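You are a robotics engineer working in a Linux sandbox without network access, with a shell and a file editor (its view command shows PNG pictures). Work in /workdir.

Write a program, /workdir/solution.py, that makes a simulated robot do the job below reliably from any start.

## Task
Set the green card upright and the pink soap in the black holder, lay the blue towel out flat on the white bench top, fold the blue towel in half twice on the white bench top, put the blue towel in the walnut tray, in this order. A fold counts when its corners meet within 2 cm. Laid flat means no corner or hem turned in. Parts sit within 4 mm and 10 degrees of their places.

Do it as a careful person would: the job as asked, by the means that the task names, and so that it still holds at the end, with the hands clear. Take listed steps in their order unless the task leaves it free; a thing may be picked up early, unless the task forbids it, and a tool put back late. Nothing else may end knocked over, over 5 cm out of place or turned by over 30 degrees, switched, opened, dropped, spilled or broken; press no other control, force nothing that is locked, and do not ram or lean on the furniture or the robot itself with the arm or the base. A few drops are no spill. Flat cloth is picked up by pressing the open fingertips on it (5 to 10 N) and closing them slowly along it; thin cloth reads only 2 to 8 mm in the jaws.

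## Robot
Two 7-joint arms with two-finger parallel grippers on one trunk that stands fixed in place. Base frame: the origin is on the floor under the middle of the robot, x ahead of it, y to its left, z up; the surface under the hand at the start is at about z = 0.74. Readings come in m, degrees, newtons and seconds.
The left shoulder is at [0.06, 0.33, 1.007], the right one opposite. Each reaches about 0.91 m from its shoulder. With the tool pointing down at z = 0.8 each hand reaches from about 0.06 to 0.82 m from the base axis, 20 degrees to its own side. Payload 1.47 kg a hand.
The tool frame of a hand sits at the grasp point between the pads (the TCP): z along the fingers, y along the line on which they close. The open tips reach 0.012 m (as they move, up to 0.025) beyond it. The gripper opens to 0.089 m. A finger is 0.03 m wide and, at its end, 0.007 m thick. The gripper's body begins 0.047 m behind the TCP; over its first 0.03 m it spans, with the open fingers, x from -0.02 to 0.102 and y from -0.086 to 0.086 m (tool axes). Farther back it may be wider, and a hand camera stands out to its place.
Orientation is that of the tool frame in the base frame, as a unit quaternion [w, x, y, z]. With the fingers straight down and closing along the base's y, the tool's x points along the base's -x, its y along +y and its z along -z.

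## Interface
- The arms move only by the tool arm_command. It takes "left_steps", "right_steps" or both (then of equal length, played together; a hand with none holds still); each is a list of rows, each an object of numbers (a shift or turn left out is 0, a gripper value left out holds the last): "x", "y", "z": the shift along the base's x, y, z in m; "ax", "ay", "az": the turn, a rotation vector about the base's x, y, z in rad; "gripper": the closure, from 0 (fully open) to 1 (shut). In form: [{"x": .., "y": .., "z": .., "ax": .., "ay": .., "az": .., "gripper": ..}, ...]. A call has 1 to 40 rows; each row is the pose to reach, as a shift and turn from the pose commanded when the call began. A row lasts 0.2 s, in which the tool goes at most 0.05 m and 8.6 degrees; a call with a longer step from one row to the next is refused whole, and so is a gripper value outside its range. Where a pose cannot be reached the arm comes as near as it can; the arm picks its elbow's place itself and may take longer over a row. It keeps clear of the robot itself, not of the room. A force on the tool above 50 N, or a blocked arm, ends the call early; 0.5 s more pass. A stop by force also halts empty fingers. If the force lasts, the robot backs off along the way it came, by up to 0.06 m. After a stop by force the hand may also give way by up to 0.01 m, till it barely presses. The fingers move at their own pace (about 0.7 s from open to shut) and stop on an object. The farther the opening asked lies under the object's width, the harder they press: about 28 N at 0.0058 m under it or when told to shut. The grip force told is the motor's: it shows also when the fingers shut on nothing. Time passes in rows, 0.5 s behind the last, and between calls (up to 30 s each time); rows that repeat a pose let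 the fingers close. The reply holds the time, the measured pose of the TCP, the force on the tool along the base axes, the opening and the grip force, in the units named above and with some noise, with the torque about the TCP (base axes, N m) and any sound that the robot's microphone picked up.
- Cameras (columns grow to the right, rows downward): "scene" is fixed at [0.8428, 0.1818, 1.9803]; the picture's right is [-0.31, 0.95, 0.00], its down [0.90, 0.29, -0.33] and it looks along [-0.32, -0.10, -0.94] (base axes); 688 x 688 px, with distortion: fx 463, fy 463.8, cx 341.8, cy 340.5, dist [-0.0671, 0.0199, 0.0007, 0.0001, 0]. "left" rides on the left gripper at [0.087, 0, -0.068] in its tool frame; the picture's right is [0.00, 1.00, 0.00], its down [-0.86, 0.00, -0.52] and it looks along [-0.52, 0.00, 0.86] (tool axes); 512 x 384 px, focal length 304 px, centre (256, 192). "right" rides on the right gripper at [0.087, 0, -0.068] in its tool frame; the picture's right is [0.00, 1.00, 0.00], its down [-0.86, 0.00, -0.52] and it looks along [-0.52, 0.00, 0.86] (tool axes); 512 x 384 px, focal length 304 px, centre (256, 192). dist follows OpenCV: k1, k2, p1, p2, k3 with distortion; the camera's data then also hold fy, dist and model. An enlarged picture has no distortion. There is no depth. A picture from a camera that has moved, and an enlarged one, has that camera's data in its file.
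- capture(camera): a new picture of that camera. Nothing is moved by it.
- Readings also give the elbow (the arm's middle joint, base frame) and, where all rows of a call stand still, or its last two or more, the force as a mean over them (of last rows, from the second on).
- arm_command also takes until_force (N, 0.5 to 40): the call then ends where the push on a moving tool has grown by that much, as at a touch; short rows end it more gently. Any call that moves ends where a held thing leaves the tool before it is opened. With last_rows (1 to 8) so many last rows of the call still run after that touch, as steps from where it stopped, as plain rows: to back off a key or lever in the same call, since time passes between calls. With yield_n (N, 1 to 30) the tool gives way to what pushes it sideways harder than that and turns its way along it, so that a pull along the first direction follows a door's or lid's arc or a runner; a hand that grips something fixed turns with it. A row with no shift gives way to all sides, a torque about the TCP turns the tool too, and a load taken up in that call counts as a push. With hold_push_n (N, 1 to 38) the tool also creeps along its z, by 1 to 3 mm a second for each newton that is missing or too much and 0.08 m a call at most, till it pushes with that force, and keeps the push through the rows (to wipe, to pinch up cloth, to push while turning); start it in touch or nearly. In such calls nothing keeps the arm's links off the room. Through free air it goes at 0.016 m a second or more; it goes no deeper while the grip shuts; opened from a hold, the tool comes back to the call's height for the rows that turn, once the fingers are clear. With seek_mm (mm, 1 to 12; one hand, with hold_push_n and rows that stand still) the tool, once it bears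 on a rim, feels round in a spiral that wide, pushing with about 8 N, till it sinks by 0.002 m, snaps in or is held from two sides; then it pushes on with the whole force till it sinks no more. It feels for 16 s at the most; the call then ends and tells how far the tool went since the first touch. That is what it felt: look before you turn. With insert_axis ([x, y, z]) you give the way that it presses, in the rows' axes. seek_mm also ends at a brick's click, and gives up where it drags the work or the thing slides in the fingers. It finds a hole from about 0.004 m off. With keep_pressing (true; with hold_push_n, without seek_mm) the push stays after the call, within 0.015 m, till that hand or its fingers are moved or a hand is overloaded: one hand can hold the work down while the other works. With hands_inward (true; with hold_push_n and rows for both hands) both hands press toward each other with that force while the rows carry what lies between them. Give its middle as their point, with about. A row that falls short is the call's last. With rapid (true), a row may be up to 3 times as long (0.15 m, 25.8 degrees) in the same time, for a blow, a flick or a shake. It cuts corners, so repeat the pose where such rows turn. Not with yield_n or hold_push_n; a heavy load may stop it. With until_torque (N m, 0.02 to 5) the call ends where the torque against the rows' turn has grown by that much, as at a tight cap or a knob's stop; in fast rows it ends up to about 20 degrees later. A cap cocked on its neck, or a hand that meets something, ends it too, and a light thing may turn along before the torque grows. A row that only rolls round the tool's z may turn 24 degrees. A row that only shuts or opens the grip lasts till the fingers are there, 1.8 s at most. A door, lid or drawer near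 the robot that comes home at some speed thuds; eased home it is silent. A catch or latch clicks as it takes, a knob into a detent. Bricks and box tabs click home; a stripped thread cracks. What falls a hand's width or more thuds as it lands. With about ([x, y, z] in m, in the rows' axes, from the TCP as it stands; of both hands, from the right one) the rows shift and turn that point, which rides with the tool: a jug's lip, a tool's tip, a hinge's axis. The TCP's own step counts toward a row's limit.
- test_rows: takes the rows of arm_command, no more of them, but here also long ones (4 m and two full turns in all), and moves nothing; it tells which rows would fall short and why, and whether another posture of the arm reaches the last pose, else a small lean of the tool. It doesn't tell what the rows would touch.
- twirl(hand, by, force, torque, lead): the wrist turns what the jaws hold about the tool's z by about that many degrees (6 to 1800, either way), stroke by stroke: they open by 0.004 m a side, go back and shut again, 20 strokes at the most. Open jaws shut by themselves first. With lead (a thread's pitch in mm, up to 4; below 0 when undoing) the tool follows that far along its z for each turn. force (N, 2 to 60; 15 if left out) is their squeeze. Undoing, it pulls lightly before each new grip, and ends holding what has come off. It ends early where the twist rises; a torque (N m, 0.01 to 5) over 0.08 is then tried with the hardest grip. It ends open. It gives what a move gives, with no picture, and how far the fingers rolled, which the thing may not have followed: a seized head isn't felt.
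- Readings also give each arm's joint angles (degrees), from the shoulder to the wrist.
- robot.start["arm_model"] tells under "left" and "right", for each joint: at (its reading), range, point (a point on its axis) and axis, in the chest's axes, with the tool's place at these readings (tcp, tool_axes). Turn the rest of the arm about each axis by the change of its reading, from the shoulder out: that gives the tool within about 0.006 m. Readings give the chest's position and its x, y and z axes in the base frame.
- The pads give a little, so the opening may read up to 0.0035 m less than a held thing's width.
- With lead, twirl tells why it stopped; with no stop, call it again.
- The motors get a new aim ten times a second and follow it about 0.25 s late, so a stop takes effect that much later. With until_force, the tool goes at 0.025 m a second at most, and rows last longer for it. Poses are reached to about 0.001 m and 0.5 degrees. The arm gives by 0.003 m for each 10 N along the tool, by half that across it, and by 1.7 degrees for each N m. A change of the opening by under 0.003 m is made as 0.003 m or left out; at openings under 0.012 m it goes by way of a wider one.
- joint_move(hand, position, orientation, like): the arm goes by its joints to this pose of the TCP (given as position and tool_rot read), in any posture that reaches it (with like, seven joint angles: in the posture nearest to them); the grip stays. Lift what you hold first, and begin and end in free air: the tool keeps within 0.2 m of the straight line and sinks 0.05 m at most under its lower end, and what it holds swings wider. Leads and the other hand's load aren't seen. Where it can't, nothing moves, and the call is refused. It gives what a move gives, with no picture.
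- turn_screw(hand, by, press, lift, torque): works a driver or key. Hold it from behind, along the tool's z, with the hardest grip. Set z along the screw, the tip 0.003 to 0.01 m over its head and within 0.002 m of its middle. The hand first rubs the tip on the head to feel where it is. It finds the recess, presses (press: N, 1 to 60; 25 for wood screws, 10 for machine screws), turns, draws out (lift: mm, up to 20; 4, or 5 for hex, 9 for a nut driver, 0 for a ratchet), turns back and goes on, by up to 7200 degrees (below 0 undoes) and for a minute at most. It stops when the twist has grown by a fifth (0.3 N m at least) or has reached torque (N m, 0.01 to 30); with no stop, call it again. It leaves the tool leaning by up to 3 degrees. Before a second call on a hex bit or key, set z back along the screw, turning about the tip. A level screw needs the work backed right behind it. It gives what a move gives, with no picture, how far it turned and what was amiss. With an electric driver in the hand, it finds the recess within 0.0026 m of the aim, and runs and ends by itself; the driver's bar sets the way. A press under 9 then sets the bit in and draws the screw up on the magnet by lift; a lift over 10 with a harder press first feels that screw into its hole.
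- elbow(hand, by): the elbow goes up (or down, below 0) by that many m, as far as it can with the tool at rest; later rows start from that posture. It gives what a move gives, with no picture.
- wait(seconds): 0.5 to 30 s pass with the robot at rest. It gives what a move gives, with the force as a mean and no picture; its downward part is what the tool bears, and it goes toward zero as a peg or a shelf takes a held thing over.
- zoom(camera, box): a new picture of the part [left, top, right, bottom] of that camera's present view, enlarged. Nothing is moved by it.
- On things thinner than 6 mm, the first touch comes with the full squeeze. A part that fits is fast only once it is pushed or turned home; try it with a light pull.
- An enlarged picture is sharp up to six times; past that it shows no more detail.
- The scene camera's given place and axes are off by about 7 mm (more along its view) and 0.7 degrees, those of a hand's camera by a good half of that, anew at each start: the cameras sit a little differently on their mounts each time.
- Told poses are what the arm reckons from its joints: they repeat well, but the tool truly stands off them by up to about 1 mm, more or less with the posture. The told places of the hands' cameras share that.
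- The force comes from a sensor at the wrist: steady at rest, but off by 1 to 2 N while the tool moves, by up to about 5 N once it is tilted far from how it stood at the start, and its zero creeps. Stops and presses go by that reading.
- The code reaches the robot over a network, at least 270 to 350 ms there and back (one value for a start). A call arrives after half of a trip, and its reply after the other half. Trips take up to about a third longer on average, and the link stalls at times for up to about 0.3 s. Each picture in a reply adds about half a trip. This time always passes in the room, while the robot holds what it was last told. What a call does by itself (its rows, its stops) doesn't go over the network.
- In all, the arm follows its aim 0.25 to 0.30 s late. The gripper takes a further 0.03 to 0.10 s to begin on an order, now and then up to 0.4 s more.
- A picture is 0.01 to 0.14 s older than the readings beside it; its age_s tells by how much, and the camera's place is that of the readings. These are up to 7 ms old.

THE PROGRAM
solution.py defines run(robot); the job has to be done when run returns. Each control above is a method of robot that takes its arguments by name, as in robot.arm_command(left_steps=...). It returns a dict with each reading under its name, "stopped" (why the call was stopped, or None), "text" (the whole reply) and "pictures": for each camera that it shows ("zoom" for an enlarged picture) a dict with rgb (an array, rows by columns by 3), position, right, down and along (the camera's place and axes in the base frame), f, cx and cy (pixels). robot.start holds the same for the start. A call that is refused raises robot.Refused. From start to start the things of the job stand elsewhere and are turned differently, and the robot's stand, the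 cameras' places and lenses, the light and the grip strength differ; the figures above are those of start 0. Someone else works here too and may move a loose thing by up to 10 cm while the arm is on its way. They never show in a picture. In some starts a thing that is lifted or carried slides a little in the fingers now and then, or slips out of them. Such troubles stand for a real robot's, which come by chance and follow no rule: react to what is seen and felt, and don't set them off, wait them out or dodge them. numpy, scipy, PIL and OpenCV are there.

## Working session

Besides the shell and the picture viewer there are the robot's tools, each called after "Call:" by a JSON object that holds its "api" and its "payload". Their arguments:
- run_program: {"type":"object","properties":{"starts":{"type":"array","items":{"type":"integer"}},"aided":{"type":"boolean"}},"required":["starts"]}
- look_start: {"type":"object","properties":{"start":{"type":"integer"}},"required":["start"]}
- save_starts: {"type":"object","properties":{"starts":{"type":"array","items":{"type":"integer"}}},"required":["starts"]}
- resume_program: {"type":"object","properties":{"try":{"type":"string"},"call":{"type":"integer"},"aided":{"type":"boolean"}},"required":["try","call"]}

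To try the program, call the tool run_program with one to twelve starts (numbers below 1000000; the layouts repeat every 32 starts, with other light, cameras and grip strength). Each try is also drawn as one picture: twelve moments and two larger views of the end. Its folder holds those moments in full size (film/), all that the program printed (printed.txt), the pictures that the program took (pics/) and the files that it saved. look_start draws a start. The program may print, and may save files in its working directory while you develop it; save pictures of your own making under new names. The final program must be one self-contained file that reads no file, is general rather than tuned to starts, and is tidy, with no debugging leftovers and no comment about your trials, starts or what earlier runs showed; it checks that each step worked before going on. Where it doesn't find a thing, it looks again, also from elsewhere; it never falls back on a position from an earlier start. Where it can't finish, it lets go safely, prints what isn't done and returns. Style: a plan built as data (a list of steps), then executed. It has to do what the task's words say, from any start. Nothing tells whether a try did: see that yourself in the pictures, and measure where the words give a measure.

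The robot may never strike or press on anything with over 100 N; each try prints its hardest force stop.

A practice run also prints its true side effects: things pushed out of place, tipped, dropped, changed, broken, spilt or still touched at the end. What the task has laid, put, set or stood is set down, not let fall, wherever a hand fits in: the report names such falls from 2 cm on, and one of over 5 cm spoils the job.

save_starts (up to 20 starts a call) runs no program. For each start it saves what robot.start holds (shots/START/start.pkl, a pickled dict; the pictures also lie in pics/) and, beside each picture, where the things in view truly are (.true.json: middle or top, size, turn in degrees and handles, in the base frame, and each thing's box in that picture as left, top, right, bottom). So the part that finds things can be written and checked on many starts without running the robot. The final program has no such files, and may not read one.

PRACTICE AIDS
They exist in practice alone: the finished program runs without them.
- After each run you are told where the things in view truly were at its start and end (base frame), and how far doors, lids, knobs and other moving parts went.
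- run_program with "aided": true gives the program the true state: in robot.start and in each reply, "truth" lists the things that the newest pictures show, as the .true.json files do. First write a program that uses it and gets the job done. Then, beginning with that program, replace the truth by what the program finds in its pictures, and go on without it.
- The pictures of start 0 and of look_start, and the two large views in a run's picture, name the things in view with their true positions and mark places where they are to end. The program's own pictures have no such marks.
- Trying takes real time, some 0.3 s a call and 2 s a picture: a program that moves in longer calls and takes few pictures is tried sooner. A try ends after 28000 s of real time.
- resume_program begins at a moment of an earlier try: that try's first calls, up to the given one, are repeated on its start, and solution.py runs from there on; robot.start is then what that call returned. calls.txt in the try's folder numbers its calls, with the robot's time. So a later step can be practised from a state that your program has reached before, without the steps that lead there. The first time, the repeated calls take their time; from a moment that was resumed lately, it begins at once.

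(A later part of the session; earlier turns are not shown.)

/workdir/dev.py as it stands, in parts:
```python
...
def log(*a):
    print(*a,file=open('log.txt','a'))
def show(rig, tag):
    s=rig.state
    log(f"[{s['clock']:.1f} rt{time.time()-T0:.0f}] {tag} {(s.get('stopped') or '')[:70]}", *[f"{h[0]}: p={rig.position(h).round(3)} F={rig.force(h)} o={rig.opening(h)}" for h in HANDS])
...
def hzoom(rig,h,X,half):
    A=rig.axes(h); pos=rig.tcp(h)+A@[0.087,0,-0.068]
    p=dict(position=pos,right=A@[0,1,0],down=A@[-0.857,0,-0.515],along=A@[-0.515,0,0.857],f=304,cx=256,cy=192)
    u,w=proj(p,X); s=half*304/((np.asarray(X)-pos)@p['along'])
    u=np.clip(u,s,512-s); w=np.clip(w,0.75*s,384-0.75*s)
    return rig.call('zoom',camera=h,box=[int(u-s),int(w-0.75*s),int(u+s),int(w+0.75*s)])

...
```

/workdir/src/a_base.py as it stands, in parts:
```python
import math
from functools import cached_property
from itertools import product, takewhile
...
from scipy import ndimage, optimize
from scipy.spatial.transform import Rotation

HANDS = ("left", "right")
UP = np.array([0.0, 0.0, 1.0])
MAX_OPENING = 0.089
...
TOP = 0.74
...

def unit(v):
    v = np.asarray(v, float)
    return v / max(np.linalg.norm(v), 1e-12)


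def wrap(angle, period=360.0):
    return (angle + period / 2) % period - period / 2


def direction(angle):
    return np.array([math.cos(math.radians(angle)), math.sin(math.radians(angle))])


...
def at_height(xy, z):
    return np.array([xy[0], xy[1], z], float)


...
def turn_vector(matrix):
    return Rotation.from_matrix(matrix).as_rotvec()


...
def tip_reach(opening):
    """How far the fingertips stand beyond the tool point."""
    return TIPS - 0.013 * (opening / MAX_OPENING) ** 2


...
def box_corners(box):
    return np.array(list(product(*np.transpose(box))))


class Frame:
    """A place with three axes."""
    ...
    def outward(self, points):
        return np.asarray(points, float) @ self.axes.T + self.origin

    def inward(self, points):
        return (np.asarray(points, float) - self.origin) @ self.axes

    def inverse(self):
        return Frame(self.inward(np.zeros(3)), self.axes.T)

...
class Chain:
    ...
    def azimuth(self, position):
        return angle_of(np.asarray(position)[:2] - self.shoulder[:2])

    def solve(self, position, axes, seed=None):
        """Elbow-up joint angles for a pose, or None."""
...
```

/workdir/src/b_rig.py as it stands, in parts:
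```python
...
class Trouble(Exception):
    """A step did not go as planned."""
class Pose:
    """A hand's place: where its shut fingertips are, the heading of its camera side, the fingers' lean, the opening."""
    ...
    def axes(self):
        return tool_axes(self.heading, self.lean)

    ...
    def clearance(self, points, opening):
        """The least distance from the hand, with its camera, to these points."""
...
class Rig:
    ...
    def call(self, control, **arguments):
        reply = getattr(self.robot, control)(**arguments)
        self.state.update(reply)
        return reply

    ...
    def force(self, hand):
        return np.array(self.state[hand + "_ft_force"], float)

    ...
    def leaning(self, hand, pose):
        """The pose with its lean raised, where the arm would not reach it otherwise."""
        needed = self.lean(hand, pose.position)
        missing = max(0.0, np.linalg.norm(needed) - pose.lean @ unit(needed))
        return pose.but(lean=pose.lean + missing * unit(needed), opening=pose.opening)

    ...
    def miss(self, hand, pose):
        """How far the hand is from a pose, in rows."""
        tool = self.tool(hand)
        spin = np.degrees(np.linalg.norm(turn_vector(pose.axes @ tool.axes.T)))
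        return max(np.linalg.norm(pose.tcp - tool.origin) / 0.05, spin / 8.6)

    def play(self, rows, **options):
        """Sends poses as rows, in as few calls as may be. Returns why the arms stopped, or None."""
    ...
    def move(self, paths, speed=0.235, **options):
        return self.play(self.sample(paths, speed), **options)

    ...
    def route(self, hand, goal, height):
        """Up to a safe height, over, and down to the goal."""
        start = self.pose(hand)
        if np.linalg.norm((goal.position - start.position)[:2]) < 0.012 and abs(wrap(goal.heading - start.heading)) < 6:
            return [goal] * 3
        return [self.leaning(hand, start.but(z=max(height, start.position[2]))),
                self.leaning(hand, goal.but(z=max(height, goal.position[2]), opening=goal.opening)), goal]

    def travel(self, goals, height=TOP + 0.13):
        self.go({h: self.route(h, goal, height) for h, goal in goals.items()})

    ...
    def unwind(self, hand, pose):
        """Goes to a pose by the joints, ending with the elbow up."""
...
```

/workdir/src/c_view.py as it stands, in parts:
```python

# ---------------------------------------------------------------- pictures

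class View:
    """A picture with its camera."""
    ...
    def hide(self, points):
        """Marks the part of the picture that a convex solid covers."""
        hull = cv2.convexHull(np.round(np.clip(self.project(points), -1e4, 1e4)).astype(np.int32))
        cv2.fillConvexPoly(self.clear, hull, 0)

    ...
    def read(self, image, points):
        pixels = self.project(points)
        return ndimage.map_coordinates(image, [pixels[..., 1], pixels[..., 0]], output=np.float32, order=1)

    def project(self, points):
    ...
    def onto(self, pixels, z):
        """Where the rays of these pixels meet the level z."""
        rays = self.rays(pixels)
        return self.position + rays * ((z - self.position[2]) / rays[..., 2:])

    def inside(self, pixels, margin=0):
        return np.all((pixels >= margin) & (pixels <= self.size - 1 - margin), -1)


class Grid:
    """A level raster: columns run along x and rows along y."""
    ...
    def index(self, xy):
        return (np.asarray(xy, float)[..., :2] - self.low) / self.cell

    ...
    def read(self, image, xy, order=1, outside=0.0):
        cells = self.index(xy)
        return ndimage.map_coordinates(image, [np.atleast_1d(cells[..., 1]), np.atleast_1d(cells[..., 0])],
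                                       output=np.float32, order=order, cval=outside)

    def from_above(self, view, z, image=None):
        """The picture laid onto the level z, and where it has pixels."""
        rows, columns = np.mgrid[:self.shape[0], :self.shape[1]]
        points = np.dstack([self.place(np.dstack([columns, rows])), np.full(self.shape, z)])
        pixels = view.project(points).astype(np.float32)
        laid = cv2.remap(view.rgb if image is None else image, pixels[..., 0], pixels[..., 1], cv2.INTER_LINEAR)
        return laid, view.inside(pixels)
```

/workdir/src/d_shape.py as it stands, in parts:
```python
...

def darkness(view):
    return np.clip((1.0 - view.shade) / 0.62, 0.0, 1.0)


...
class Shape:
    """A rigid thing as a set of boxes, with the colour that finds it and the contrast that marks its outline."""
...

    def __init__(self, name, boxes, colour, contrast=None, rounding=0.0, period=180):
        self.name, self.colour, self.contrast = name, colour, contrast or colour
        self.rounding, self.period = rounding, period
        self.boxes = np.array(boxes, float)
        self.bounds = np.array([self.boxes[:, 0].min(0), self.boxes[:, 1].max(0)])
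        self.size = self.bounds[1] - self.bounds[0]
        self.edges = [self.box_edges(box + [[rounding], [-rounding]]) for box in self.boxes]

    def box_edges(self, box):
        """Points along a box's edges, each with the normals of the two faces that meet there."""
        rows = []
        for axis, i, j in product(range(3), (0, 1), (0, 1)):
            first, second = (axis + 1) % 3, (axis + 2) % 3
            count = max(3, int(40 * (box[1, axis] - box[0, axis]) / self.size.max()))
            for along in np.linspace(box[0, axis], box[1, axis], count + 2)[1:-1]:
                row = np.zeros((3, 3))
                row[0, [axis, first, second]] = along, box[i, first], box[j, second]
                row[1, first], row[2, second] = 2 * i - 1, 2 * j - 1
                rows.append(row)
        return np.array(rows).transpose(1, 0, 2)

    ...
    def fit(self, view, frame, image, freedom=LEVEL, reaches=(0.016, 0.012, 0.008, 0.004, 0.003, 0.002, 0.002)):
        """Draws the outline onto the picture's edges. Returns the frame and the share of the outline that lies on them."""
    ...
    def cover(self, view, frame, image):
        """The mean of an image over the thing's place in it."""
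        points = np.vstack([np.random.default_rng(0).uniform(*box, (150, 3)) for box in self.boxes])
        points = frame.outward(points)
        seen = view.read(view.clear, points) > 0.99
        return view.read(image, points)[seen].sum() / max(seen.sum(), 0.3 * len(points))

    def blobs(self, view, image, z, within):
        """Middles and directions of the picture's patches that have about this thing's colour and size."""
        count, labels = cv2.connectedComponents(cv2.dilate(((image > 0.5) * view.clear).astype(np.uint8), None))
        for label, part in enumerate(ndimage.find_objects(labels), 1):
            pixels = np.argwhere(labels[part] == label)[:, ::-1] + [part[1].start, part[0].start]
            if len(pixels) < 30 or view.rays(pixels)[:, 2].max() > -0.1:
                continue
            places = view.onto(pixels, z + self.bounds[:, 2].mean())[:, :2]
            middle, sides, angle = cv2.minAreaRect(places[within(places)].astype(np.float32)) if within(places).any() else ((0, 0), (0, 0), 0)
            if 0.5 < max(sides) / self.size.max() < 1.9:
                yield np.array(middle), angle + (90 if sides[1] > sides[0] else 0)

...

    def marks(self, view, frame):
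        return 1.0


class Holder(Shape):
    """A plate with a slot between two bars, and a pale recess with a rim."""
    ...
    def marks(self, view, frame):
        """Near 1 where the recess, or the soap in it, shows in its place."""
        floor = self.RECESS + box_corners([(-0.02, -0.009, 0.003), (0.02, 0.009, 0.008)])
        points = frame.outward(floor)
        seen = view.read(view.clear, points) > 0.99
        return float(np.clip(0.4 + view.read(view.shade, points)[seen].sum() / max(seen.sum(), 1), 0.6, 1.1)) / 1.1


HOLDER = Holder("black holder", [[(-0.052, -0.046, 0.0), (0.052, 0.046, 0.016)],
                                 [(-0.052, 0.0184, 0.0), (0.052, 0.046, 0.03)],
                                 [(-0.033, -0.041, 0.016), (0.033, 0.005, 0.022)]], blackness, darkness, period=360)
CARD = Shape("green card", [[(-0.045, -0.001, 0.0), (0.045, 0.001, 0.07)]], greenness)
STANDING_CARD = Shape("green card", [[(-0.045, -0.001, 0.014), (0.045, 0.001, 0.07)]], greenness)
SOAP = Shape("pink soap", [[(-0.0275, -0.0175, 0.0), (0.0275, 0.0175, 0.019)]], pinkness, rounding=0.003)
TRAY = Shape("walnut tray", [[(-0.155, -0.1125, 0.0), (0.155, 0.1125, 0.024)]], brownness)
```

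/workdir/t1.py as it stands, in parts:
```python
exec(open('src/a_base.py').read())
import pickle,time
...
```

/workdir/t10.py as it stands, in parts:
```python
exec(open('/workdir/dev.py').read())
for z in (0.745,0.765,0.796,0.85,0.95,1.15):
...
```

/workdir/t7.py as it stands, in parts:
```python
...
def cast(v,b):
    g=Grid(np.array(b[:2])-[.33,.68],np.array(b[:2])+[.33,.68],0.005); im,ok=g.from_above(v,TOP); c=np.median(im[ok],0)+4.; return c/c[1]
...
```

```bash
cd /workdir && python3 - <<'E'
s=open('src/d_shape.py').read()
a=s.index("    def blobs("); b=s.index("    def marks(self, view, frame):\n        return 1.0")
s=s[:a]+'''    def guesses(self, view, image, z, bench):
        """Frames on the picture's patches that have about this thing's colour and size."""
        labels = cv2.connectedComponents(cv2.dilate(((image > 0.5) * view.clear).astype(np.uint8), None))[1]
        for label, part in enumerate(ndimage.find_objects(labels), 1):
            pixels = np.argwhere(labels[part] == label)[:, ::-1] + [part[1].start, part[0].start]
            if len(pixels) < 30:
                continue
            places = view.onto(pixels, z + self.bounds[:, 2].mean())[:, :2]
            places = places[(bench.margin(places) > 0.008) & (view.rays(pixels)[:, 2] < 0)]
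            if len(places) < 30:
                continue
            middle, sides, angle = cv2.minAreaRect(places.astype(np.float32))
            if 0.5 < max(sides) / self.size.max() < 1.9:
                yield from (Frame.level(at_height(middle, z), angle + yaw) for yaw in range(0, self.period, 90))

    def find(self, view, z, bench, last=None):
        """The thing's frame where it shows in the picture, standing on the level z, or None."""
        colour, contrast = self.colour(view), self.contrast(view)
        guesses = [Frame.level(at_height(last.origin, z), last.yaw)] if last else []
        best, best_share = None, self.enough
        for guess in guesses + list(self.guesses(view, colour, z, bench)):
            frame, share = self.fit(view, guess, contrast)
            share *= min(1.0, self.cover(view, frame, colour) / 0.4) * self.marks(view, frame)
            if share > best_share and bench.margin(frame.origin) > 0.02:
                best, best_share = frame, share
        return best

'''+s[b:]
s=s.replace("rounding=0.0, period=180):","rounding=0.0, period=180, enough=0.5):").replace("self.rounding, self.period = rounding, period","self.rounding, self.period, self.enough = rounding, period, enough")
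s=s.replace("brownness)\n","brownness, enough=0.3)\n")
s=s.replace('''    def box_edges(self, box):''','''    def corners(self, frame, margin=0.0):
        return frame.outward(box_corners(self.bounds + [[-margin, -margin, 0.0], [margin, margin, 0.0]]))

    def points(self, frame):
        return frame.outward(np.vstack([edges[0] for edges in self.edges]))

    def box_edges(self, box):''')
s=s.replace('''STANDING_CARD = Shape("green card", [[(-0.045, -0.001, 0.014), (0.045, 0.001, 0.07)]], greenness)\n''','')
open('src/d_shape.py','w').write(s)
s=open('src/c_view.py').read()
s+='''

class Bench:
    """The bench top's rectangle."""

    SIZE = np.array([0.69, 1.39])

    def __init__(self, view):
        grid = Grid((-0.1, -1.5), (1.4, 1.5), 0.005)
        laid, seen = grid.from_above(view, TOP)
        light = laid.mean(-1) / np.percentile(laid[seen], 85)
        seen = ndimage.binary_erosion(seen, iterations=5)
        depth, length = np.round(self.SIZE / grid.cell).astype(int)
        rises = [np.clip(4 * ndimage.gaussian_filter(light, 1.6, order=order), -0.2, 0.2) * seen
                 for order in ((0, 1), (1, 0))]
        sides, ends = np.cumsum(rises[0], 0), np.cumsum(rises[1], 1)
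        sides, ends = sides[length:] - sides[:-length], ends[:, depth:] - ends[:, :-depth]
        score = sides[:, :-depth] - 0.3 * sides[:, depth:] + ends[:-length] - ends[length:]
        self.low = grid.place(np.unravel_index(np.argmax(score), score.shape)[::-1])

    @property
    def high(self):
        return self.low + self.SIZE

    def margin(self, points):
        """How far inside the edge these points lie."""
        xy = np.asarray(points)[..., :2]
        return np.minimum(xy - self.low, self.high - xy).min(-1)


class Eyes:
    """The three cameras, with what has been learnt of their colour casts and mounts."""

    FINGERTIPS = np.array([[0.0124, -0.0506, 0.012], [0.0124, 0.0506, 0.012]])

    def __init__(self, rig, pictures):
        self.rig = rig
        self.whole = {camera: View(picture) for camera, picture in pictures.items()}
        self.mount = {h: rig.tool(h).inverse() @ Frame(self.whole[h].position, self.whole[h].axes) for h in HANDS}
        self.cast = {camera: np.ones(3) for camera in pictures}
        self.offset = {camera: np.zeros(3) for camera in pictures}

    def correct(self, camera, view):
        view.cast = self.cast[camera]
        if camera == "scene":
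            view.position = view.position + self.offset[camera]
            return view
        tool, opening = self.rig.tool(camera), self.rig.opening(camera)
        view.position = view.position + tool.axes @ self.offset[camera]
        for side in (-1, 1):
            inner, tip = side * (opening / 2 - 0.001), tip_reach(opening) + 0.001
            end = box_corners([(-0.017, inner, -0.035), (0.017, inner + side * 0.011, tip)])
            knuckle = box_corners([(-0.02, inner, -0.045), (0.02, inner + side * 0.035, -0.028)])
            view.hide(tool.outward(np.vstack([end, knuckle])))
        return view

    def look(self, camera, points=None):
        """A new picture, enlarged to the part that holds these points."""
        if points is None:
            return self.correct(camera, View(self.rig.call("capture", camera=camera)["pictures"][camera]))
        whole = copy(self.whole[camera])
        if camera in HANDS:
            frame = self.rig.tool(camera) @ self.mount[camera]
            whole.position, whole.axes = frame.origin, frame.axes
        pixels = np.clip(whole.project(points), 0, whole.size)
        size = whole.size * np.clip(np.max(np.ptp(pixels, axis=0) / whole.size), 1 / 6, 1.0)
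        low = np.clip((pixels.min(0) + pixels.max(0) - size) / 2, 0, whole.size - size)
        reply = self.rig.call("zoom", camera=camera, box=np.round(np.r_[low, low + size]).astype(int).tolist())
        return self.correct(camera, View(reply["pictures"]["zoom"]))

    def balance(self, camera, view, points):
        """Takes the colour seen at these points for white."""
        pixels = np.round(view.project(points)).astype(int)
        columns, rows = pixels[view.inside(pixels)].T
        white = np.median(view.rgb[rows, columns], axis=0) + 4.0
        self.cast[camera] = white / white[1]

    def gauge(self, hand, view):
        """Finds the camera's true place on the hand from the open fingertips, seen against the bare bench."""
        tool, rays = self.rig.tool(hand), []
        for tip in self.FINGERTIPS:
            low = np.round(view.project(tool.outward(tip))).astype(int) - [45, 35]
            part = view.rgb[low[1]:low[1] + 70, low[0]:low[0] + 90].max(-1).astype(np.float32)
            part = cv2.resize(part, None, fx=4, fy=4, interpolation=cv2.INTER_LINEAR)
            dark = part < (np.percentile(part, 2) + np.median(part)) / 2
            top = np.argmax(dark.sum(1) > 24)
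            if not 8 < top < 260 or not 40 < dark[top + 7].sum() < 120:
                return False
            pixel = np.array([np.argwhere(dark[top + 2:top + 8])[:, 1].mean() + 0.5, top]) / 4 - 0.5 + low
            rays.append(unit(view.rays(pixel) @ tool.axes))
        normals = np.array([np.eye(3) - np.outer(ray, ray) for ray in rays])
        gaps = np.einsum("nij,nj->ni", normals, self.FINGERTIPS - tool.inward(view.position))
        offset = np.linalg.solve(normals.sum(0), gaps.sum(0))
        if np.linalg.norm(offset) > 0.025 or np.abs(normals @ offset - gaps).max() > 0.0015:
            return False
        self.offset[hand] = self.offset[hand] + offset
        return True
'''
open('src/c_view.py','w').write(s)
s=open('src/a_base.py').read()
s=s.replace("from functools","from copy import copy\nfrom functools")
open('src/a_base.py','w').write(s)
E
cat > src/f_station.py <<'E'


# ---------------------------------------------------------------- the workplace

class Station:
    """The robot at the bench, with what it knows of the things there."""

    LEVELS = {HOLDER: TOP, CARD: TOP + 0.008, SOAP: TOP, TRAY: TOP}

    def __init__(self, robot):
        self.rig = Rig(robot)
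        self.eyes = Eyes(self.rig, robot.start["pictures"])
        self.bench = Bench(self.eyes.whole["scene"])
        self.things = {}
        self.clutter = self.heap = np.zeros((0, 2))

    def rest(self, hand, back=0.0):
        """A pose that leaves the view free and keeps off the walls."""
        side = 1 if hand == "left" else -1
        y = float(np.clip(0.52 * side, self.bench.low[1] - 0.1, self.bench.high[1] - 0.02))
        position = np.array([0.30 - back if abs(y) > 0.48 else 0.34 - back / 2, y, 1.0 + back])
        return Pose(position, self.rig.chain[hand].azimuth(position), opening=0.04)

    def park(self, hands=HANDS, back=0.0):
        goals = {h: self.rest(h, back) for h in hands if self.rig.miss(h, self.rest(h, back)) > 0.4}
        if goals:
            self.rig.go({h: self.rig.route(h, goal, TOP + 0.14)[::2] for h, goal in goals.items()})

    def prepare(self):
        """Parks the arms, looks the bench over and gauges the hand cameras."""
        for hand in HANDS:
            self.rig.unwind(hand, self.rest(hand))
        view = self.eyes.look("scene")
        self.bench = Bench(view)
        self.eyes.balance("scene", view, self.level_points(self.bench.low, self.bench.high))
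        self.survey()
        for hand in HANDS:
            self.gauge(hand)

    @staticmethod
    def level_points(low, high, count=30):
        return np.array([(x, y, TOP) for x, y in product(*np.linspace(low, high, count).T)])

    def survey(self):
        """Finds the things, the towel and whatever else stands on the bench, with the scene camera."""
        self.park()
        self.things, clutter, heap = {}, [], []
        for start in (0.0, 0.58):
            low = self.bench.low + [0.0, start]
            view = self.eyes.look("scene", self.level_points(low, low + [0.62, 0.81], 2))
            for shape, level in self.LEVELS.items():
                frame = shape.find(view, level, self.bench)
                if frame and (shape not in self.things or view.inside(view.project(shape.corners(frame))).all()):
                    self.things[shape] = frame
            grid = Grid(low, low + [0.69, 0.81], 0.006)
            cloth = grid.from_above(view, TOP + 0.01, blueness(view))[0] > 0.5
            cloth = ndimage.binary_opening(cloth, iterations=3)
            odd = np.maximum(darkness(view) * 0.8, np.hypot(view.red, view.blue) / 0.3).astype(np.float32)
            odd = (grid.from_above(view, TOP + 0.02, odd)[0] > 0.5) & ~ndimage.binary_dilation(cloth, iterations=3)
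            clutter.append(grid.places(ndimage.binary_opening(ndimage.binary_closing(odd))))
            heap.append(grid.places(cloth))
        self.clutter, self.heap = np.vstack(clutter), np.vstack(heap)
        self.clutter = self.clutter[self.bench.margin(self.clutter) > 0.03]
        for shape in set(self.things) - {CARD}:
            local = self.things[shape].inward(np.insert(self.clutter, 2, TOP, axis=1))[:, :2]
            self.clutter = self.clutter[np.any(np.abs(local) > shape.size[:2] / 2 + 0.022, axis=1)]

    def align(self, seen, measured):
        """Shifts the scene camera, and all that it told, so that it agrees with a hand camera."""
        shift = at_height(measured.origin - seen.origin, 0.0)
        if np.linalg.norm(self.eyes.offset["scene"] + shift) < 0.05:
            self.eyes.offset["scene"] = self.eyes.offset["scene"] + shift
            self.things = {shape: Frame(frame.origin + shift, frame.axes) for shape, frame in self.things.items()}
            self.bench.low, self.clutter, self.heap = (xy + shift[:2] for xy in (self.bench.low, self.clutter, self.heap))

    def obstacles(self, but=()):
        """Points on everything hard that stands on the bench."""
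        points = [shape.points(frame) for shape, frame in self.things.items() if shape not in but]
        return np.vstack(points + [np.insert(self.clutter, 2, TOP + z, axis=1) for z in (0.02, 0.07)])

    def free_spots(self, hand, room, but=()):
        """Places in easy reach with that much bare bench around them, the nearest to the hand first."""
        spots = self.level_points(self.bench.low, self.bench.high, 60)[:, :2]
        taken = np.vstack([self.obstacles(but)[:, :2], self.heap])
        space = np.minimum(KDTree(taken).query(spots)[0], self.bench.margin(spots))
        if TRAY in self.things:
            space[np.linalg.norm(spots - self.things[TRAY].origin[:2], axis=1) < 0.15] = 0.0
        reach = np.linalg.norm(spots - self.rig.chain[hand].shoulder[:2], axis=1)
        cost = 20 * np.maximum(room - space, 0) + 20 * np.maximum(np.abs(reach - 0.48) - 0.21, 0)
        return spots[np.argsort(cost + np.linalg.norm(spots - self.rig.position(hand)[:2], axis=1))]

    def gauge(self, hand):
        for attempt, spot in enumerate(self.free_spots(hand, 0.11)[:120:30]):
            heading = self.rig.chain[hand].azimuth(spot) + 40 * attempt
            pose = Pose(at_height(spot + 0.02 * direction(heading), TOP + 0.035), heading, opening=MAX_OPENING)
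            self.rig.travel({hand: self.rig.leaning(hand, pose)})
            view = self.eyes.look(hand)
            if self.eyes.gauge(hand, view):
                self.eyes.balance(hand, view, self.level_points(spot - 0.05, spot + 0.05))
                return self.park([hand])
        raise Trouble(f"the {hand} camera does not see its fingertips")

    def level(self, shape):
        """The height on which a thing stands."""
        seats = {CARD: Holder.SLOT, SOAP: Holder.RECESS}
        if shape in seats and shape in self.things and HOLDER in self.things:
            if np.all(np.abs(self.things[HOLDER].inward(self.things[shape].origin)[:2]) < HOLDER.size[:2] / 2):
                return TOP + seats[shape][2]
        return self.LEVELS[shape]

    def sight(self, hand, shape):
        """Looks for a thing with a hand's camera, first closely and then widely."""
        last = self.things.get(shape)
        for part in [shape.corners(last, 0.03)] * bool(last) + [None]:
            frame = shape.find(self.eyes.look(hand, part), self.level(shape), self.bench, last)
            if frame:
                return frame
        return None

    def search(self, shape):
        """Looks for a thing again: with the arms further back, then from above with each hand."""
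        others = dict(self.things)
        others.pop(shape, None)
        for back in (0.0, 0.1):
            self.park(back=back)
            for low in self.level_points(self.bench.low, self.bench.low + [0.2, 0.9], 2)[:, :2].tolist() + [None]:
                part = None if low is None else self.level_points(low, np.add(low, 0.5), 2)
                frame = shape.find(self.eyes.look("scene", part), self.LEVELS[shape], self.bench)
                if frame:
                    self.things = {**others, shape: frame}
                    return
        self.things = others
        for y in np.linspace(self.bench.high[1] - 0.25, self.bench.low[1] + 0.25, 5):
            hand = "left" if y > 0 else "right"
            self.park([other(hand)])
            pose = Pose((self.bench.low[0] + 0.1, y, 1.05), 180.0 if y > 0 else -180.0)
            pose = pose.but(heading=self.rig.chain[hand].azimuth(pose.position) + 160 * np.sign(y))
            self.rig.move({hand: self.rig.route(hand, self.rig.leaning(hand, pose), 1.0)})
            frame = self.sight(hand, shape)
            if frame:
                self.things[shape] = frame
                return
        raise Trouble(f"the {shape.name} is not to be seen")

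    def where(self, shape):
        if shape not in self.things:
            self.search(shape)
        return self.things[shape]

    def home_in(self, hand, shape, hover):
        """Hovers over a thing till the hand's camera finds it where it was expected."""
        for _ in range(6):
            expected = self.where(shape)
            self.rig.travel({hand: hover(expected)}, TOP + 0.15)
            frame = self.sight(hand, shape)
            if not frame:
                del self.things[shape]
                continue
            if not self.eyes.offset["scene"].any():
                self.align(expected, frame)
            self.things[shape] = frame
            swing = abs(wrap(frame.yaw - expected.yaw, shape.period))
            if np.linalg.norm(frame.origin - expected.origin) < 0.008 and swing < 4:
                return frame
        raise Trouble(f"the {shape.name} does not stay in view")
E
cat > src/g_parts.py <<'E'


# ---------------------------------------------------------------- the card and the soap

class Part:
    """A thing that goes into the holder, and how it is handled."""

    def __init__(self, shape, seat, sink, grasp_height, turns, spare, feel):
        self.shape, self.seat, self.sink = shape, seat, sink
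        self.grasp_height, self.turns, self.spare, self.feel = grasp_height, turns, spare, feel

    def width(self, turn_by):
        return self.shape.size[0 if turn_by % 180 else 1]


CARD_PART = Part(CARD, Holder.SLOT, sink=0.014, grasp_height=0.048, turns=(0, 180), spare=0.02,
                 feel=[(0, 0), (0, 1.2), (0, -1.2), (0, 2.4), (0, -2.4)])
SOAP_PART = Part(SOAP, Holder.RECESS, sink=0.0055, grasp_height=0.0035, turns=(90, 270, 0, 180), spare=0.013,
                 feel=[(0, 0), (0, 1.5), (0, -1.5), (1.5, 0), (-1.5, 0)])


class Fitter:
    """Sets parts into the holder."""

    IN_HAND = (0.004, 0.004, 0.004, 0.02, 0.02, 0.02)

    def __init__(self, station):
        self.station, self.rig, self.eyes = station, station.rig, station.eyes

    def choose_hand(self, part):
        places = [self.station.where(shape).origin for shape in (part.shape, HOLDER)]
        reach = {h: max(np.linalg.norm((p - self.rig.chain[h].shoulder)[:2]) for p in places) for h in HANDS}
        return "left" if reach["left"] < max(0.7, reach["right"]) else "right"

    def awkwardness(self, hand, pose, opening, obstacles):
        roll = abs(self.rig.roll(hand, pose))
        return roll / 180 + 5 * (roll > 170) + 1000 * max(0.0, 0.006 - pose.clearance(obstacles, opening))

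    def grasp(self, hand, part, frame):
        """The best pose in which to take a part, and by how much it is turned against the part."""
        obstacles = self.station.obstacles([part.shape]) if part.shape is SOAP else []
        options = []
        for turn_by in part.turns:
            opening = part.width(turn_by) + part.spare
            pose = Pose(frame.outward(UP * part.grasp_height), frame.yaw + turn_by, opening=opening)
            cost = self.awkwardness(hand, pose, opening, obstacles) + 2 * (turn_by not in part.turns[:2])
            options.append((cost, turn_by, self.rig.leaning(hand, pose)))
        return min(options, key=lambda option: option[:2])[1:]

    def take(self, hand, part):
        """Grips and lifts a part. Returns its frame in the tool's axes and the turn of the grasp."""
        def hover(frame):
            return self.grasp(hand, part, frame)[1].but(z=frame.origin[2] + part.shape.size[2] + 0.03, opening=0.08)

        frame = self.station.home_in(hand, part.shape, hover)
        turn_by, pose = self.grasp(hand, part, frame)
        above = pose.but(z=frame.origin[2] + part.shape.size[2] + 0.014, opening=pose.opening)
        self.rig.travel({hand: above}, self.rig.position(hand)[2])
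        if self.rig.move({hand: [pose]}, 0.025, until_force=6):
            raise Trouble(f"the fingers met something beside the {part.shape.name}")
        self.rig.play({hand: [pose.but(opening=part.width(turn_by) + gap) for gap in (0.009, 0.005)]
                       + [pose.but(opening=max(0.0, part.width(turn_by) - 0.008))] * 3})
        del self.station.things[part.shape]
        self.rig.go({hand: [self.rig.leaning(hand, pose.but(UP * 0.03))]}, 0.06)
        along = direction(pose.heading)
        upright = Pose(UP * part.grasp_height, turn_by, (pose.lean @ along) * direction(turn_by))
        return upright.tool.inverse(), turn_by

    def in_hand(self, hand, part, grip):
        """Measures anew how a part sits between the fingers."""
        tool = self.rig.tool(hand)
        view = self.eyes.look(hand, part.shape.corners(tool @ grip, 0.015))
        frame, share = part.shape.fit(view, tool @ grip, part.shape.contrast(view), self.IN_HAND)
        log('in hand', share, (tool.inverse() @ frame).origin * 1000, grip.origin * 1000, np.degrees(turn_vector(grip.axes.T @ (tool.inverse() @ frame).axes)))  # DEV
        if share < 0.3:
            raise Trouble(f"the {part.shape.name} is not in the hand")
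        return tool.inverse() @ frame

    def seating(self, hand, part, grip, holder):
        """The pose of the hand that puts the held part in its seat."""
        obstacles = CARD.points(holder @ Frame.level(Holder.SLOT, 0)) if part.shape is SOAP else []
        poses = [Pose.of(holder @ Frame.level(part.seat, yaw) @ grip.inverse()) for yaw in (0, 180)]
        return min(poses, key=lambda pose: self.awkwardness(hand, pose, 0.055, obstacles) + 2 * (
            part.shape is SOAP and direction(pose.heading) @ holder.axes[:2, 1] > 0))

    def lower(self, hand, pose, height):
        """Lowers a held part gently from that height above a pose. Returns how far above the pose it ends."""
        self.rig.go({hand: [pose.but(UP * height)] * 2}, 0.06)
        self.rig.go({hand: [pose.but(UP * height)]})
        self.rig.move({hand: [pose.but(UP * -0.002)]}, 0.008, until_force=3.5)
        log('lowered', (self.rig.position(hand) - pose.position) * 1000, self.rig.force(hand), self.rig.state['stopped'])  # DEV
        return self.rig.position(hand)[2] - pose.position[2]

    def release(self, hand, part):
        pose, width = self.rig.pose(hand), self.rig.opening(hand)
        self.rig.play({hand: [pose.but(opening=width + share * part.spare) for share in (0.3, 0.6, 1.0, 1.0)]})
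        self.rig.go({hand: [self.rig.leaning(hand, pose.but(z=TOP + 0.11))]}, 0.12)

    def set_aside(self, hand, part, grip):
        """Puts a held part down where the hand can take it from any side."""
        frame = Frame.level(at_height(self.station.free_spots(hand, 0.1)[0], TOP), (self.rig.tool(hand) @ grip).yaw)
        pose = Pose.of(frame @ grip.inverse())
        self.rig.travel({hand: pose.but(UP * 0.03)}, TOP + 0.15)
        self.lower(hand, pose, 0.006)
        self.release(hand, part)
        self.station.things[part.shape] = frame

    def place(self, part):
        hand = self.choose_hand(part)
        self.station.park([other(hand)])
        grip, turn_by = self.take(hand, part)
        if turn_by not in part.turns[:2]:
            self.set_aside(hand, part, grip)
            grip, turn_by = self.take(hand, part)
        clear = part.sink + (0.012 if part.shape is CARD else 0.022)
        for offset in part.feel:
            holder = self.station.home_in(hand, HOLDER, lambda at: self.seating(hand, part, grip, at).but(UP * clear))
            grip = self.in_hand(hand, part, grip)
            pose = self.seating(hand, part, grip, holder).but(holder.axes[:, :2] @ offset / 1000)
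            if self.lower(hand, pose, part.sink + 0.004) < 0.55 * part.sink:
                break
            self.rig.go({hand: [pose.but(UP * clear)]}, 0.06)
        else:
            raise Trouble(f"the {part.shape.name} does not go into the holder")
        self.release(hand, part)
        self.station.things[part.shape] = holder @ Frame.level(part.seat, 0)

    def seated(self, part):
        """Whether a hand's camera shows the part in its seat."""
        station, hand = self.station, self.choose_hand(part)
        if station.level(part.shape) != TOP + part.seat[2]:
            return False

        def hover(holder):
            poses = [Pose(at_height(holder.outward(part.seat), TOP + 0.125), holder.yaw + turn_by, opening=MAX_OPENING)
                     for turn_by in (-90, -65, -115)]
            return self.rig.leaning(hand, next(p for p in poses if abs(self.rig.roll(hand, p)) < 168))

        seat = station.home_in(hand, HOLDER, hover) @ Frame.level(part.seat, 0)
        view = self.eyes.look(hand, part.shape.corners(seat, 0.02))
        shape = SLOTTED_CARD if part.shape is CARD else SOAP
        frame, share = shape.fit(view, seat, shape.contrast(view), (0.01, 0.003, 0.002, 0.1, 0.1, 0.1))
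        middle = seat.inward(frame.outward(UP * shape.bounds[1, 2] / 2)) - UP * shape.bounds[1, 2] / 2
        log('seated', part.shape.name, share, middle * 1000, frame.tilt, wrap(frame.yaw - seat.yaw))  # DEV
        if share < 0.5:
            del station.things[part.shape]
            return False
        station.things[part.shape] = Frame.level(at_height(frame.origin, seat.origin[2]), frame.yaw)
        return np.linalg.norm(middle) < 0.0035 and frame.tilt < 7.5 and abs(wrap(frame.yaw - seat.yaw)) < 7
E
python3 - <<'E'
s=open('/workdir/src/d_shape.py').read()
s=s.replace('''SOAP = Shape(''','''SLOTTED_CARD = Shape("green card", [[(-0.045, -0.001, 0.014), (0.045, 0.001, 0.07)]], greenness)\nSOAP = Shape(''')
s=s.replace('''def darkness(view):''','''def blueness(view):
    return np.clip(np.minimum((view.blue - view.red) / 0.66, view.blue / 0.25), 0.0, 1.0)


def darkness(view):''')
open('/workdir/src/d_shape.py','w').write(s)
s=open('/workdir/src/a_base.py').read()
s=s.replace("from scipy.spatial.transform","from scipy.spatial import KDTree\nfrom scipy.spatial.transform")
s=s.replace('''def unit(v):''','''def other(hand):
    return HANDS[1 - HANDS.index(hand)]


def unit(v):''')
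open('/workdir/src/a_base.py','w').write(s)
s=open('/workdir/dev.py').read()
s=s.replace("rig.axes(h)","rig.tool(h).axes").replace("rig.tcp(h)","rig.tool(h).origin")
open('/workdir/dev.py','w').write(s)
E
cat > solution.py <<'E'
exec(open('/workdir/dev.py').read())
import traceback
def run(robot):
    try:
        st=Station(robot); st.prepare(); show(st.rig,'prepared'); log(st.eyes.offset,st.eyes.cast,st.bench.low,{s.name:(f.origin,round(f.yaw)) for s,f in st.things.items()})
        F=Fitter(st)
        for part in (CARD_PART,SOAP_PART):
            F.place(part); show(st.rig,'placed'); log(F.seated(part))
            T={t['name']:t for t in st.rig.state['truth']}; H=T['black holder']; hf=Frame.level([*H['centre'][:2],TOP],H['yaw']); t=T[part.shape.name]
            log('  TRUE',(hf.inward(t['centre'])-part.seat-UP*part.shape.size[2]/2)*1000,t['tilt'],wrap(t['yaw']-H['yaw'],180))
        st.park(); show(st.rig,'done')
    except Exception: log(traceback.format_exc())
E
```

```text
(no output)
```

Call:
{"api": "run_program", "payload": {"starts": [34,37,41,61], "aided": true}}

```text
start 34: the program ran to its end; ended at 124 s after 67 calls; force stops 0; side effects: gt soap is still touched; picture: runs/043_start34/film.png
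truly, at the start (base frame, m): black holder middle [0.267, 0.375, 0.755], turned 178.0 degrees; green card middle [0.566, 0.242, 0.783], turned -87.0 degrees; pink soap middle [0.379, 0.397, 0.749], turned -124.0 degrees; blue towel middle [0.366, 0.051, 0.763], its own corners [[0.279, -0.007, 0.743], [0.441, -0.019, 0.743], [0.366, 0.184, 0.743], [0.297, -0.022, 0.766]], 27% lying open; white bench top top [0.529, 0.0, 0.74], turned -90.0 degrees; tray top [0.427, -0.377, 0.745], turned -92.0 degrees; cream card middle [0.608, 0.244, 0.783], turned -87.0 degrees; red card middle [0.65, 0.246, 0.783], turned -87.0 degrees; oak card rack middle [0.608, 0.244, 0.751], turned -87.0 degrees
truly, at the end (base frame, m): black holder middle [0.267, 0.375, 0.755], turned 178.0 degrees; green card middle [0.267, 0.344, 0.791], turned -2.0 degrees; pink soap middle [0.27, 0.395, 0.794], turned -3.0 degrees; blue towel middle [0.366, 0.051, 0.763], its own corners [[0.279, -0.007, 0.743], [0.441, -0.019, 0.743], [0.366, 0.184, 0.743], [0.297, -0.022, 0.766]], 27% lying open; white bench top top [0.529, 0.0, 0.74], turned -90.0 degrees; tray top [0.427, -0.377, 0.745], turned -92.0 degrees; walnut tray middle [0.427, -0.377, 0.752], turned -92.0 degrees; cream card middle [0.608, 0.244, 0.783], turned -87.0 degrees; oak card rack middle [0.608, 0.244, 0.751], turned -87.0 degrees; red card middle [0.65, 0.246, 0.783], turned -87.0 degrees

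start 37: the program ran to its end; ended at 38 s after 19 calls; force stops 0; side effects: none; picture: runs/043_start37/film.png
truly, at the start (base frame, m): black holder middle [0.378, 0.298, 0.755], turned 55.0 degrees; green card middle [0.507, 0.414, 0.783], turned -103.0 degrees; pink soap middle [0.405, 0.423, 0.749], turned -99.0 degrees; blue towel middle [0.479, 0.01, 0.759], its own corners [[0.418, -0.01, 0.743], [0.527, -0.092, 0.743], [0.576, 0.16, 0.744], [0.36, 0.003, 0.758]], 32% lying open; white bench top top [0.629, 0.0, 0.74], turned -90.0 degrees; tray top [0.528, -0.333, 0.745], turned -70.0 degrees; cream card middle [0.548, 0.405, 0.783], turned -103.0 degrees; red card middle [0.589, 0.395, 0.783], turned -103.0 degrees; oak card rack middle [0.548, 0.405, 0.751], turned -103.0 degrees; walnut tray middle [0.528, -0.333, 0.752], turned -70.0 degrees
truly, at the end (base frame, m): black holder middle [0.378, 0.298, 0.755], turned 55.0 degrees; green card middle [0.509, 0.413, 0.783], turned -103.0 degrees; pink soap middle [0.405, 0.423, 0.749], turned -99.0 degrees; blue towel middle [0.479, 0.01, 0.759], its own corners [[0.418, -0.01, 0.743], [0.527, -0.092, 0.743], [0.576, 0.16, 0.744], [0.36, 0.003, 0.758]], 32% lying open; white bench top top [0.629, 0.0, 0.74], turned -90.0 degrees; tray top [0.528, -0.333, 0.745], turned -70.0 degrees; cream card middle [0.548, 0.405, 0.783], turned -103.0 degrees; red card middle [0.589, 0.395, 0.783], turned -103.0 degrees; oak card rack middle [0.548, 0.405, 0.751], turned -103.0 degrees; box of nitrile gloves middle [0.879, 0.54, 0.773], turned -86.0 degrees; walnut tray middle [0.528, -0.333, 0.752], turned -70.0 degrees

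start 41: the program ran to its end; ended at 130 s after 75 calls; force stops 0; side effects: gt soap is still touched; picture: runs/043_start41/film.png
truly, at the start (base frame, m): black holder middle [0.455, 0.616, 0.755], turned -88.0 degrees; green card middle [0.721, 0.648, 0.783], turned -125.0 degrees; pink soap middle [0.482, 0.729, 0.749], turned -147.0 degrees; blue towel middle [0.595, 0.305, 0.762], its own corners [[0.529, 0.284, 0.743], [0.642, 0.208, 0.743], [0.679, 0.441, 0.743], [0.498, 0.257, 0.777]], 27% lying open; white bench top top [0.679, 0.3, 0.74], turned -90.0 degrees; tray top [0.526, -0.005, 0.745], turned -98.0 degrees; walnut tray middle [0.526, -0.005, 0.752], turned -98.0 degrees
truly, at the end (base frame, m): black holder middle [0.455, 0.616, 0.755], turned -88.0 degrees; green card middle [0.487, 0.616, 0.791], turned -89.0 degrees; pink soap middle [0.439, 0.601, 0.79], turned -88.0 degrees; blue towel middle [0.595, 0.305, 0.762], its own corners [[0.529, 0.284, 0.743], [0.642, 0.208, 0.743], [0.679, 0.441, 0.743], [0.498, 0.257, 0.777]], 27% lying open; white bench top top [0.679, 0.3, 0.74], turned -90.0 degrees; tray top [0.526, -0.005, 0.745], turned -98.0 degrees; cream card middle [0.756, 0.623, 0.783], turned -125.0 degrees; oak card rack middle [0.758, 0.622, 0.751], turned -125.0 degrees; red card middle [0.791, 0.599, 0.783], turned -125.0 degrees

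start 61: the program ran to its end; ended at 51 s after 26 calls; force stops 0; side effects: none; picture: runs/043_start61/film.png
truly, at the start (base frame, m): black holder middle [0.453, -0.002, 0.755], turned 137.0 degrees; green card middle [0.67, -0.126, 0.783], turned -56.0 degrees; pink soap middle [0.69, 0.018, 0.749], turned 166.0 degrees; blue towel middle [0.596, -0.31, 0.762], its own corners [[0.519, -0.314, 0.743], [0.633, -0.405, 0.743], [0.697, -0.177, 0.743], [0.48, -0.308, 0.79]], 27% lying open; white bench top top [0.729, -0.4, 0.74], turned -90.0 degrees; tray top [0.561, -0.777, 0.745], turned -85.0 degrees; walnut tray middle [0.561, -0.777, 0.752], turned -85.0 degrees
truly, at the end (base frame, m): black holder middle [0.453, -0.002, 0.755], turned 137.0 degrees; green card middle [0.428, -0.023, 0.791], turned -43.0 degrees; pink soap middle [0.69, 0.018, 0.749], turned 166.0 degrees; blue towel middle [0.596, -0.31, 0.762], its own corners [[0.519, -0.314, 0.743], [0.633, -0.405, 0.743], [0.697, -0.177, 0.743], [0.48, -0.309, 0.79]], 27% lying open; white bench top top [0.729, -0.4, 0.74], turned -90.0 degrees; tray top [0.561, -0.777, 0.745], turned -85.0 degrees; cream card middle [0.705, -0.102, 0.783], turned -56.0 degrees; oak card rack middle [0.705, -0.102, 0.751], turned -56.0 degrees; red card middle [0.74, -0.079, 0.783], turned -56.0 degrees
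```

```bash
cd /workdir && tail -n 40 runs/043_*/log.txt | cut -c1-420
```

```text
==> runs/043_start34/log.txt <==
[24.4 rt24] prepared  l: p=[0.3   0.519 0.999] F=[ 0.2  0.  -0.2] o=0.0404 r: p=[ 0.301 -0.52   1.001] F=[-0.2 -0.1 -0.3] o=0.04
{'scene': array([0., 0., 0.]), 'right': array([-0.0053, -0.0002, -0.0001]), 'left': array([ 0.0045, -0.0003, -0.0054])} {'scene': array([1.053 , 1.    , 0.9073]), 'right': array([1.087 , 1.    , 0.8768]), 'left': array([0.973 , 1.    , 0.9595])} [ 0.175 -0.705] {'walnut tray': (array([ 0.419 , -0.3799,  0.74  ]), 177), 'black holder': (array([0.266 , 0.3723, 0.74  ]), 178), 'green card': (array([0.5621, 0.2407, 0.748
in hand 1.0 [ 2.852  -0.3747 72.16  ] [ 0.  0. 73.] [ 0.0844 -0.169  -0.0528]
lowered [-0.1997  0.2977  1.2491] [0.  0.3 0.6] stopped in row 13 (left hand): the force on the tool changed by as much as was asked; the commanded pose now lies on the row's line, as far along as the tool got
[52.1 rt58] placed  l: p=[0.264 0.343 0.85 ] F=[ 0.1 -0.1 -0.2] o=0.0221 r: p=[ 0.301 -0.52   1.001] F=[-0.3  0.   0.1] o=0.04
seated green card 0.9998981988252099 [-0.365  -1.6695 -0.8161] 1.6620195597555212 0.3021879221129211
True
  TRUE [-1.0819 -1.2189  0.    ] 0 0.0
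Traceback (most recent call last):
  File "solution.py", line 8, in run
    F.place(part); show(st.rig,'placed'); log(F.seated(part))
    ~~~~~~~^^^^^^
  File "/workdir/src/g_parts.py", line 117, in place
    holder = self.station.home_in(hand, HOLDER, lambda at: self.seating(hand, part, grip, at).but(UP * clear))
  File "/workdir/src/f_station.py", line 165, in home_in
    raise Trouble(f"the {shape.name} does not stay in view")
<run_path>.Trouble: the black holder does not stay in view


==> runs/043_start37/log.txt <==
[24.0 rt24] prepared  l: p=[0.3  0.52 1.  ] F=[ 0.1 -0.3  0.2] o=0.04 r: p=[ 0.299 -0.52   1.   ] F=[-0.2  0.1 -0.3] o=0.0396
{'scene': array([0., 0., 0.]), 'right': array([-0.0029, -0.0016, -0.0053]), 'left': array([ 0.0009,  0.0009, -0.0062])} {'scene': array([1.0417, 1.    , 0.9236]), 'right': array([1.0172, 1.    , 0.9052]), 'left': array([1.0394, 1.    , 0.9134])} [ 0.29 -0.68] {'black holder': (array([0.3935, 0.3104, 0.74  ]), 55), 'pink soap': (array([0.4193, 0.4354, 0.74  ]), 82), 'walnut tray': (array([ 0.5433, -0.3201,  0.74  ]), 
Traceback (most recent call last):
  File "solution.py", line 8, in run
    F.place(part); show(st.rig,'placed'); log(F.seated(part))
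    ~~~~~~~^^^^^^
  File "/workdir/src/g_parts.py", line 111, in place
    grip, turn_by = self.take(hand, part)
                    ~~~~~~~~~^^^^^^^^^^^^
  File "/workdir/src/g_parts.py", line 64, in take
    self.rig.go({hand: [self.rig.leaning(hand, pose.but(UP * 0.03))]}, 0.06)
    ~~~~~~~~~~~^^^^^^^^^^^^^^^^^^^^^^^^^^^^^^^^^^^^^^^^^^^^^^^^^^^^^^^^^^^^^
  File "/workdir/src/b_rig.py", line 173, in go
    raise Trouble(stopped or "an arm fell short")
<run_path>.Trouble: stopped in row 3 (left hand): the held thing left the tool; the commanded pose is now the measured one


==> runs/043_start41/log.txt <==
[35.1 rt33] prepared  l: p=[0.3  0.52 1.  ] F=[0.2 0.3 0.1] o=0.0403 r: p=[ 0.299 -0.52   1.   ] F=[0.3 0.2 0.1] o=0.04
{'scene': array([0., 0., 0.]), 'right': array([ 0.0011, -0.0024,  0.0042]), 'left': array([ 0.003 , -0.0014, -0.0013])} {'scene': array([1.0506, 1.    , 0.8576]), 'right': array([1.0661, 1.    , 0.8512]), 'left': array([1.0522, 1.    , 0.903 ])} [ 0.35  -0.425] {'black holder': (array([0.4808, 0.5966, 0.74  ]), -88), 'pink soap': (array([0.5048, 0.707 , 0.74  ]), 32), 'walnut tray': (array([ 0.5435, -0.0237,  0.74  ]
in hand 1.0 [-7.4243  0.2349 71.9064] [-5.8317  0.     72.6444] [ 0.135   0.0073 -0.2704]
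lowered [-0.001  -0.1393  0.2424] [-0.4 -0.2  0.3] stopped in row 13 (left hand): the force on the tool changed by as much as was asked; the commanded pose now lies on the row's line, as far along as the tool got
[65.3 rt71] placed  l: p=[0.486 0.615 0.849] F=[ 0.   0.1 -0.3] o=0.022 r: p=[ 0.3  -0.52  1.  ] F=[0.4 0.3 0. ] o=0.04
seated green card 1.0 [ 1.4003 -1.0824 -0.2811] 1.5714595285687338 -0.4053965794106773
True
  TRUE [ 1.1168 -0.2195  0.    ] 0 -1.0
in hand 0.8631051063537598 [ 0.7308  1.5901 26.9082] [ 0.   0.  28.5] [-0.0899  0.0083  0.0605]
lowered [-0.1447  0.539   3.6933] [ 0.4 -0.2 -0.4] stopped in row 5 (left hand): the force on the tool changed by as much as was asked; the commanded pose now lies on the row's line, as far along as the tool got
in hand 0.6024345799496299 [ 0.7039  7.2166 27.254 ] [ 0.7308  1.5901 26.9082] [0.1336 0.0603 0.0065]
lowered [ 0.1032 -0.2872  7.1544] [ 0.   0.1 -0.1] stopped in row 4 (left hand): the force on the tool changed by as much as was asked; the commanded pose now lies on the row's line, as far along as the tool got
in hand 0.6244296830954011 [ 1.2147  8.0075 27.4683] [ 0.7039  7.2166 27.254 ] [ 0.0005 -0.1222 -0.1202]
lowered [ 0.7971 -0.286   6.7236] [0.5 0.3 0.2] stopped in row 4 (left hand): the force on the tool changed by as much as was asked; the commanded pose now lies on the row's line, as far along as the tool got
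in hand 0.5784603787451675 [ 1.3083 13.6637 27.2462] [ 1.2147  8.0075 27.4683] [ 0.1009  0.0114 -0.0338]
lowered [ 0.0156 -0.0993  6.8408] [0.1 0.5 0.1] stopped in row 4 (left hand): the force on the tool changed by as much as was asked; the commanded pose now lies on the row's line, as far along as the tool got
in hand 0.5509069014568718 [ 1.3671 16.5104 27.1855] [ 1.3083 13.6637 27.2462] [ 0.0379  0.0052 -0.0503]
lowered [-0.4084  1.0147  7.3994] [0.1 0.1 0.1] stopped in row 4 (left hand): the force on the tool changed by as much as was asked; the commanded pose now lies on the row's line, as far along as the tool got
Traceback (most recent call last):
  File "solution.py", line 8, in run
    F.place(part); show(st.rig,'placed'); log(F.seated(part))
    ~~~~~~~^^^^^^
  File "/workdir/src/g_parts.py", line 124, in place
    raise Trouble(f"the {part.shape.name} does not go into the holder")
<run_path>.Trouble: the pink soap does not go into the holder


==> runs/043_start61/log.txt <==
[22.2 rt23] prepared  l: p=[0.34  0.266 1.   ] F=[ 0.3  0.1 -0.1] o=0.0404 r: p=[ 0.3   -0.52   1.001] F=[0.1 0.4 0.1] o=0.0404
{'scene': array([0., 0., 0.]), 'right': array([ 0.0054,  0.0002, -0.0064]), 'left': array([-0.0022,  0.0041,  0.0036])} {'scene': array([1.112, 1.   , 0.888]), 'right': array([1.0724, 1.    , 0.9013]), 'left': array([1.0794, 1.    , 0.8889])} [ 0.38  -1.105] {'walnut tray': (array([ 0.564 , -0.7805,  0.74  ]), 5), 'black holder': (array([ 0.4575, -0.0037,  0.74  ]), 137), 'green card': (array([ 0.675 , -0.1284,  0.74
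in hand 1.0 [ 2.1504  0.1478 71.6658] [ 0.  0. 73.] [-0.0166 -0.1718 -0.0162]
lowered [-0.5675 -0.2107  0.9412] [-0.1  0.   0.6] stopped in row 13 (right hand): the force on the tool changed by as much as was asked; the commanded pose now lies on the row's line, as far along as the tool got
[48.6 rt55] placed  l: p=[0.34  0.266 1.   ] F=[ 0.1  0.  -0.3] o=0.0404 r: p=[ 0.426 -0.02   0.85 ] F=[ 0.1  0.3 -0.2] o=0.0224
Traceback (most recent call last):
  File "solution.py", line 8, in run
    F.place(part); show(st.rig,'placed'); log(F.seated(part))
                                              ~~~~~~~~^^^^^^
  File "/workdir/src/g_parts.py", line 139, in seated
    seat = station.home_in(hand, HOLDER, hover) @ Frame.level(part.seat, 0)
           ~~~~~~~~~~~~~~~^^^^^^^^^^^^^^^^^^^^^
  File "/workdir/src/f_station.py", line 154, in home_in
    self.rig.travel({hand: hover(expected)}, TOP + 0.15)
    ~~~~~~~~~~~~~~~^^^^^^^^^^^^^^^^^^^^^^^^^^^^^^^^^^^^^
  File "/workdir/src/b_rig.py", line 184, in travel
    self.go({h: self.route(h, goal, height) for h, goal in goals.items()})
    ~~~~~~~^^^^^^^^^^^^^^^^^^^^^^^^^^^^^^^^^^^^^^^^^^^^^^^^^^^^^^^^^^^^^^^
  File "/workdir/src/b_rig.py", line 173, in go
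    raise Trouble(stopped or "an arm fell short")
<run_path>.Trouble: an arm fell short
```

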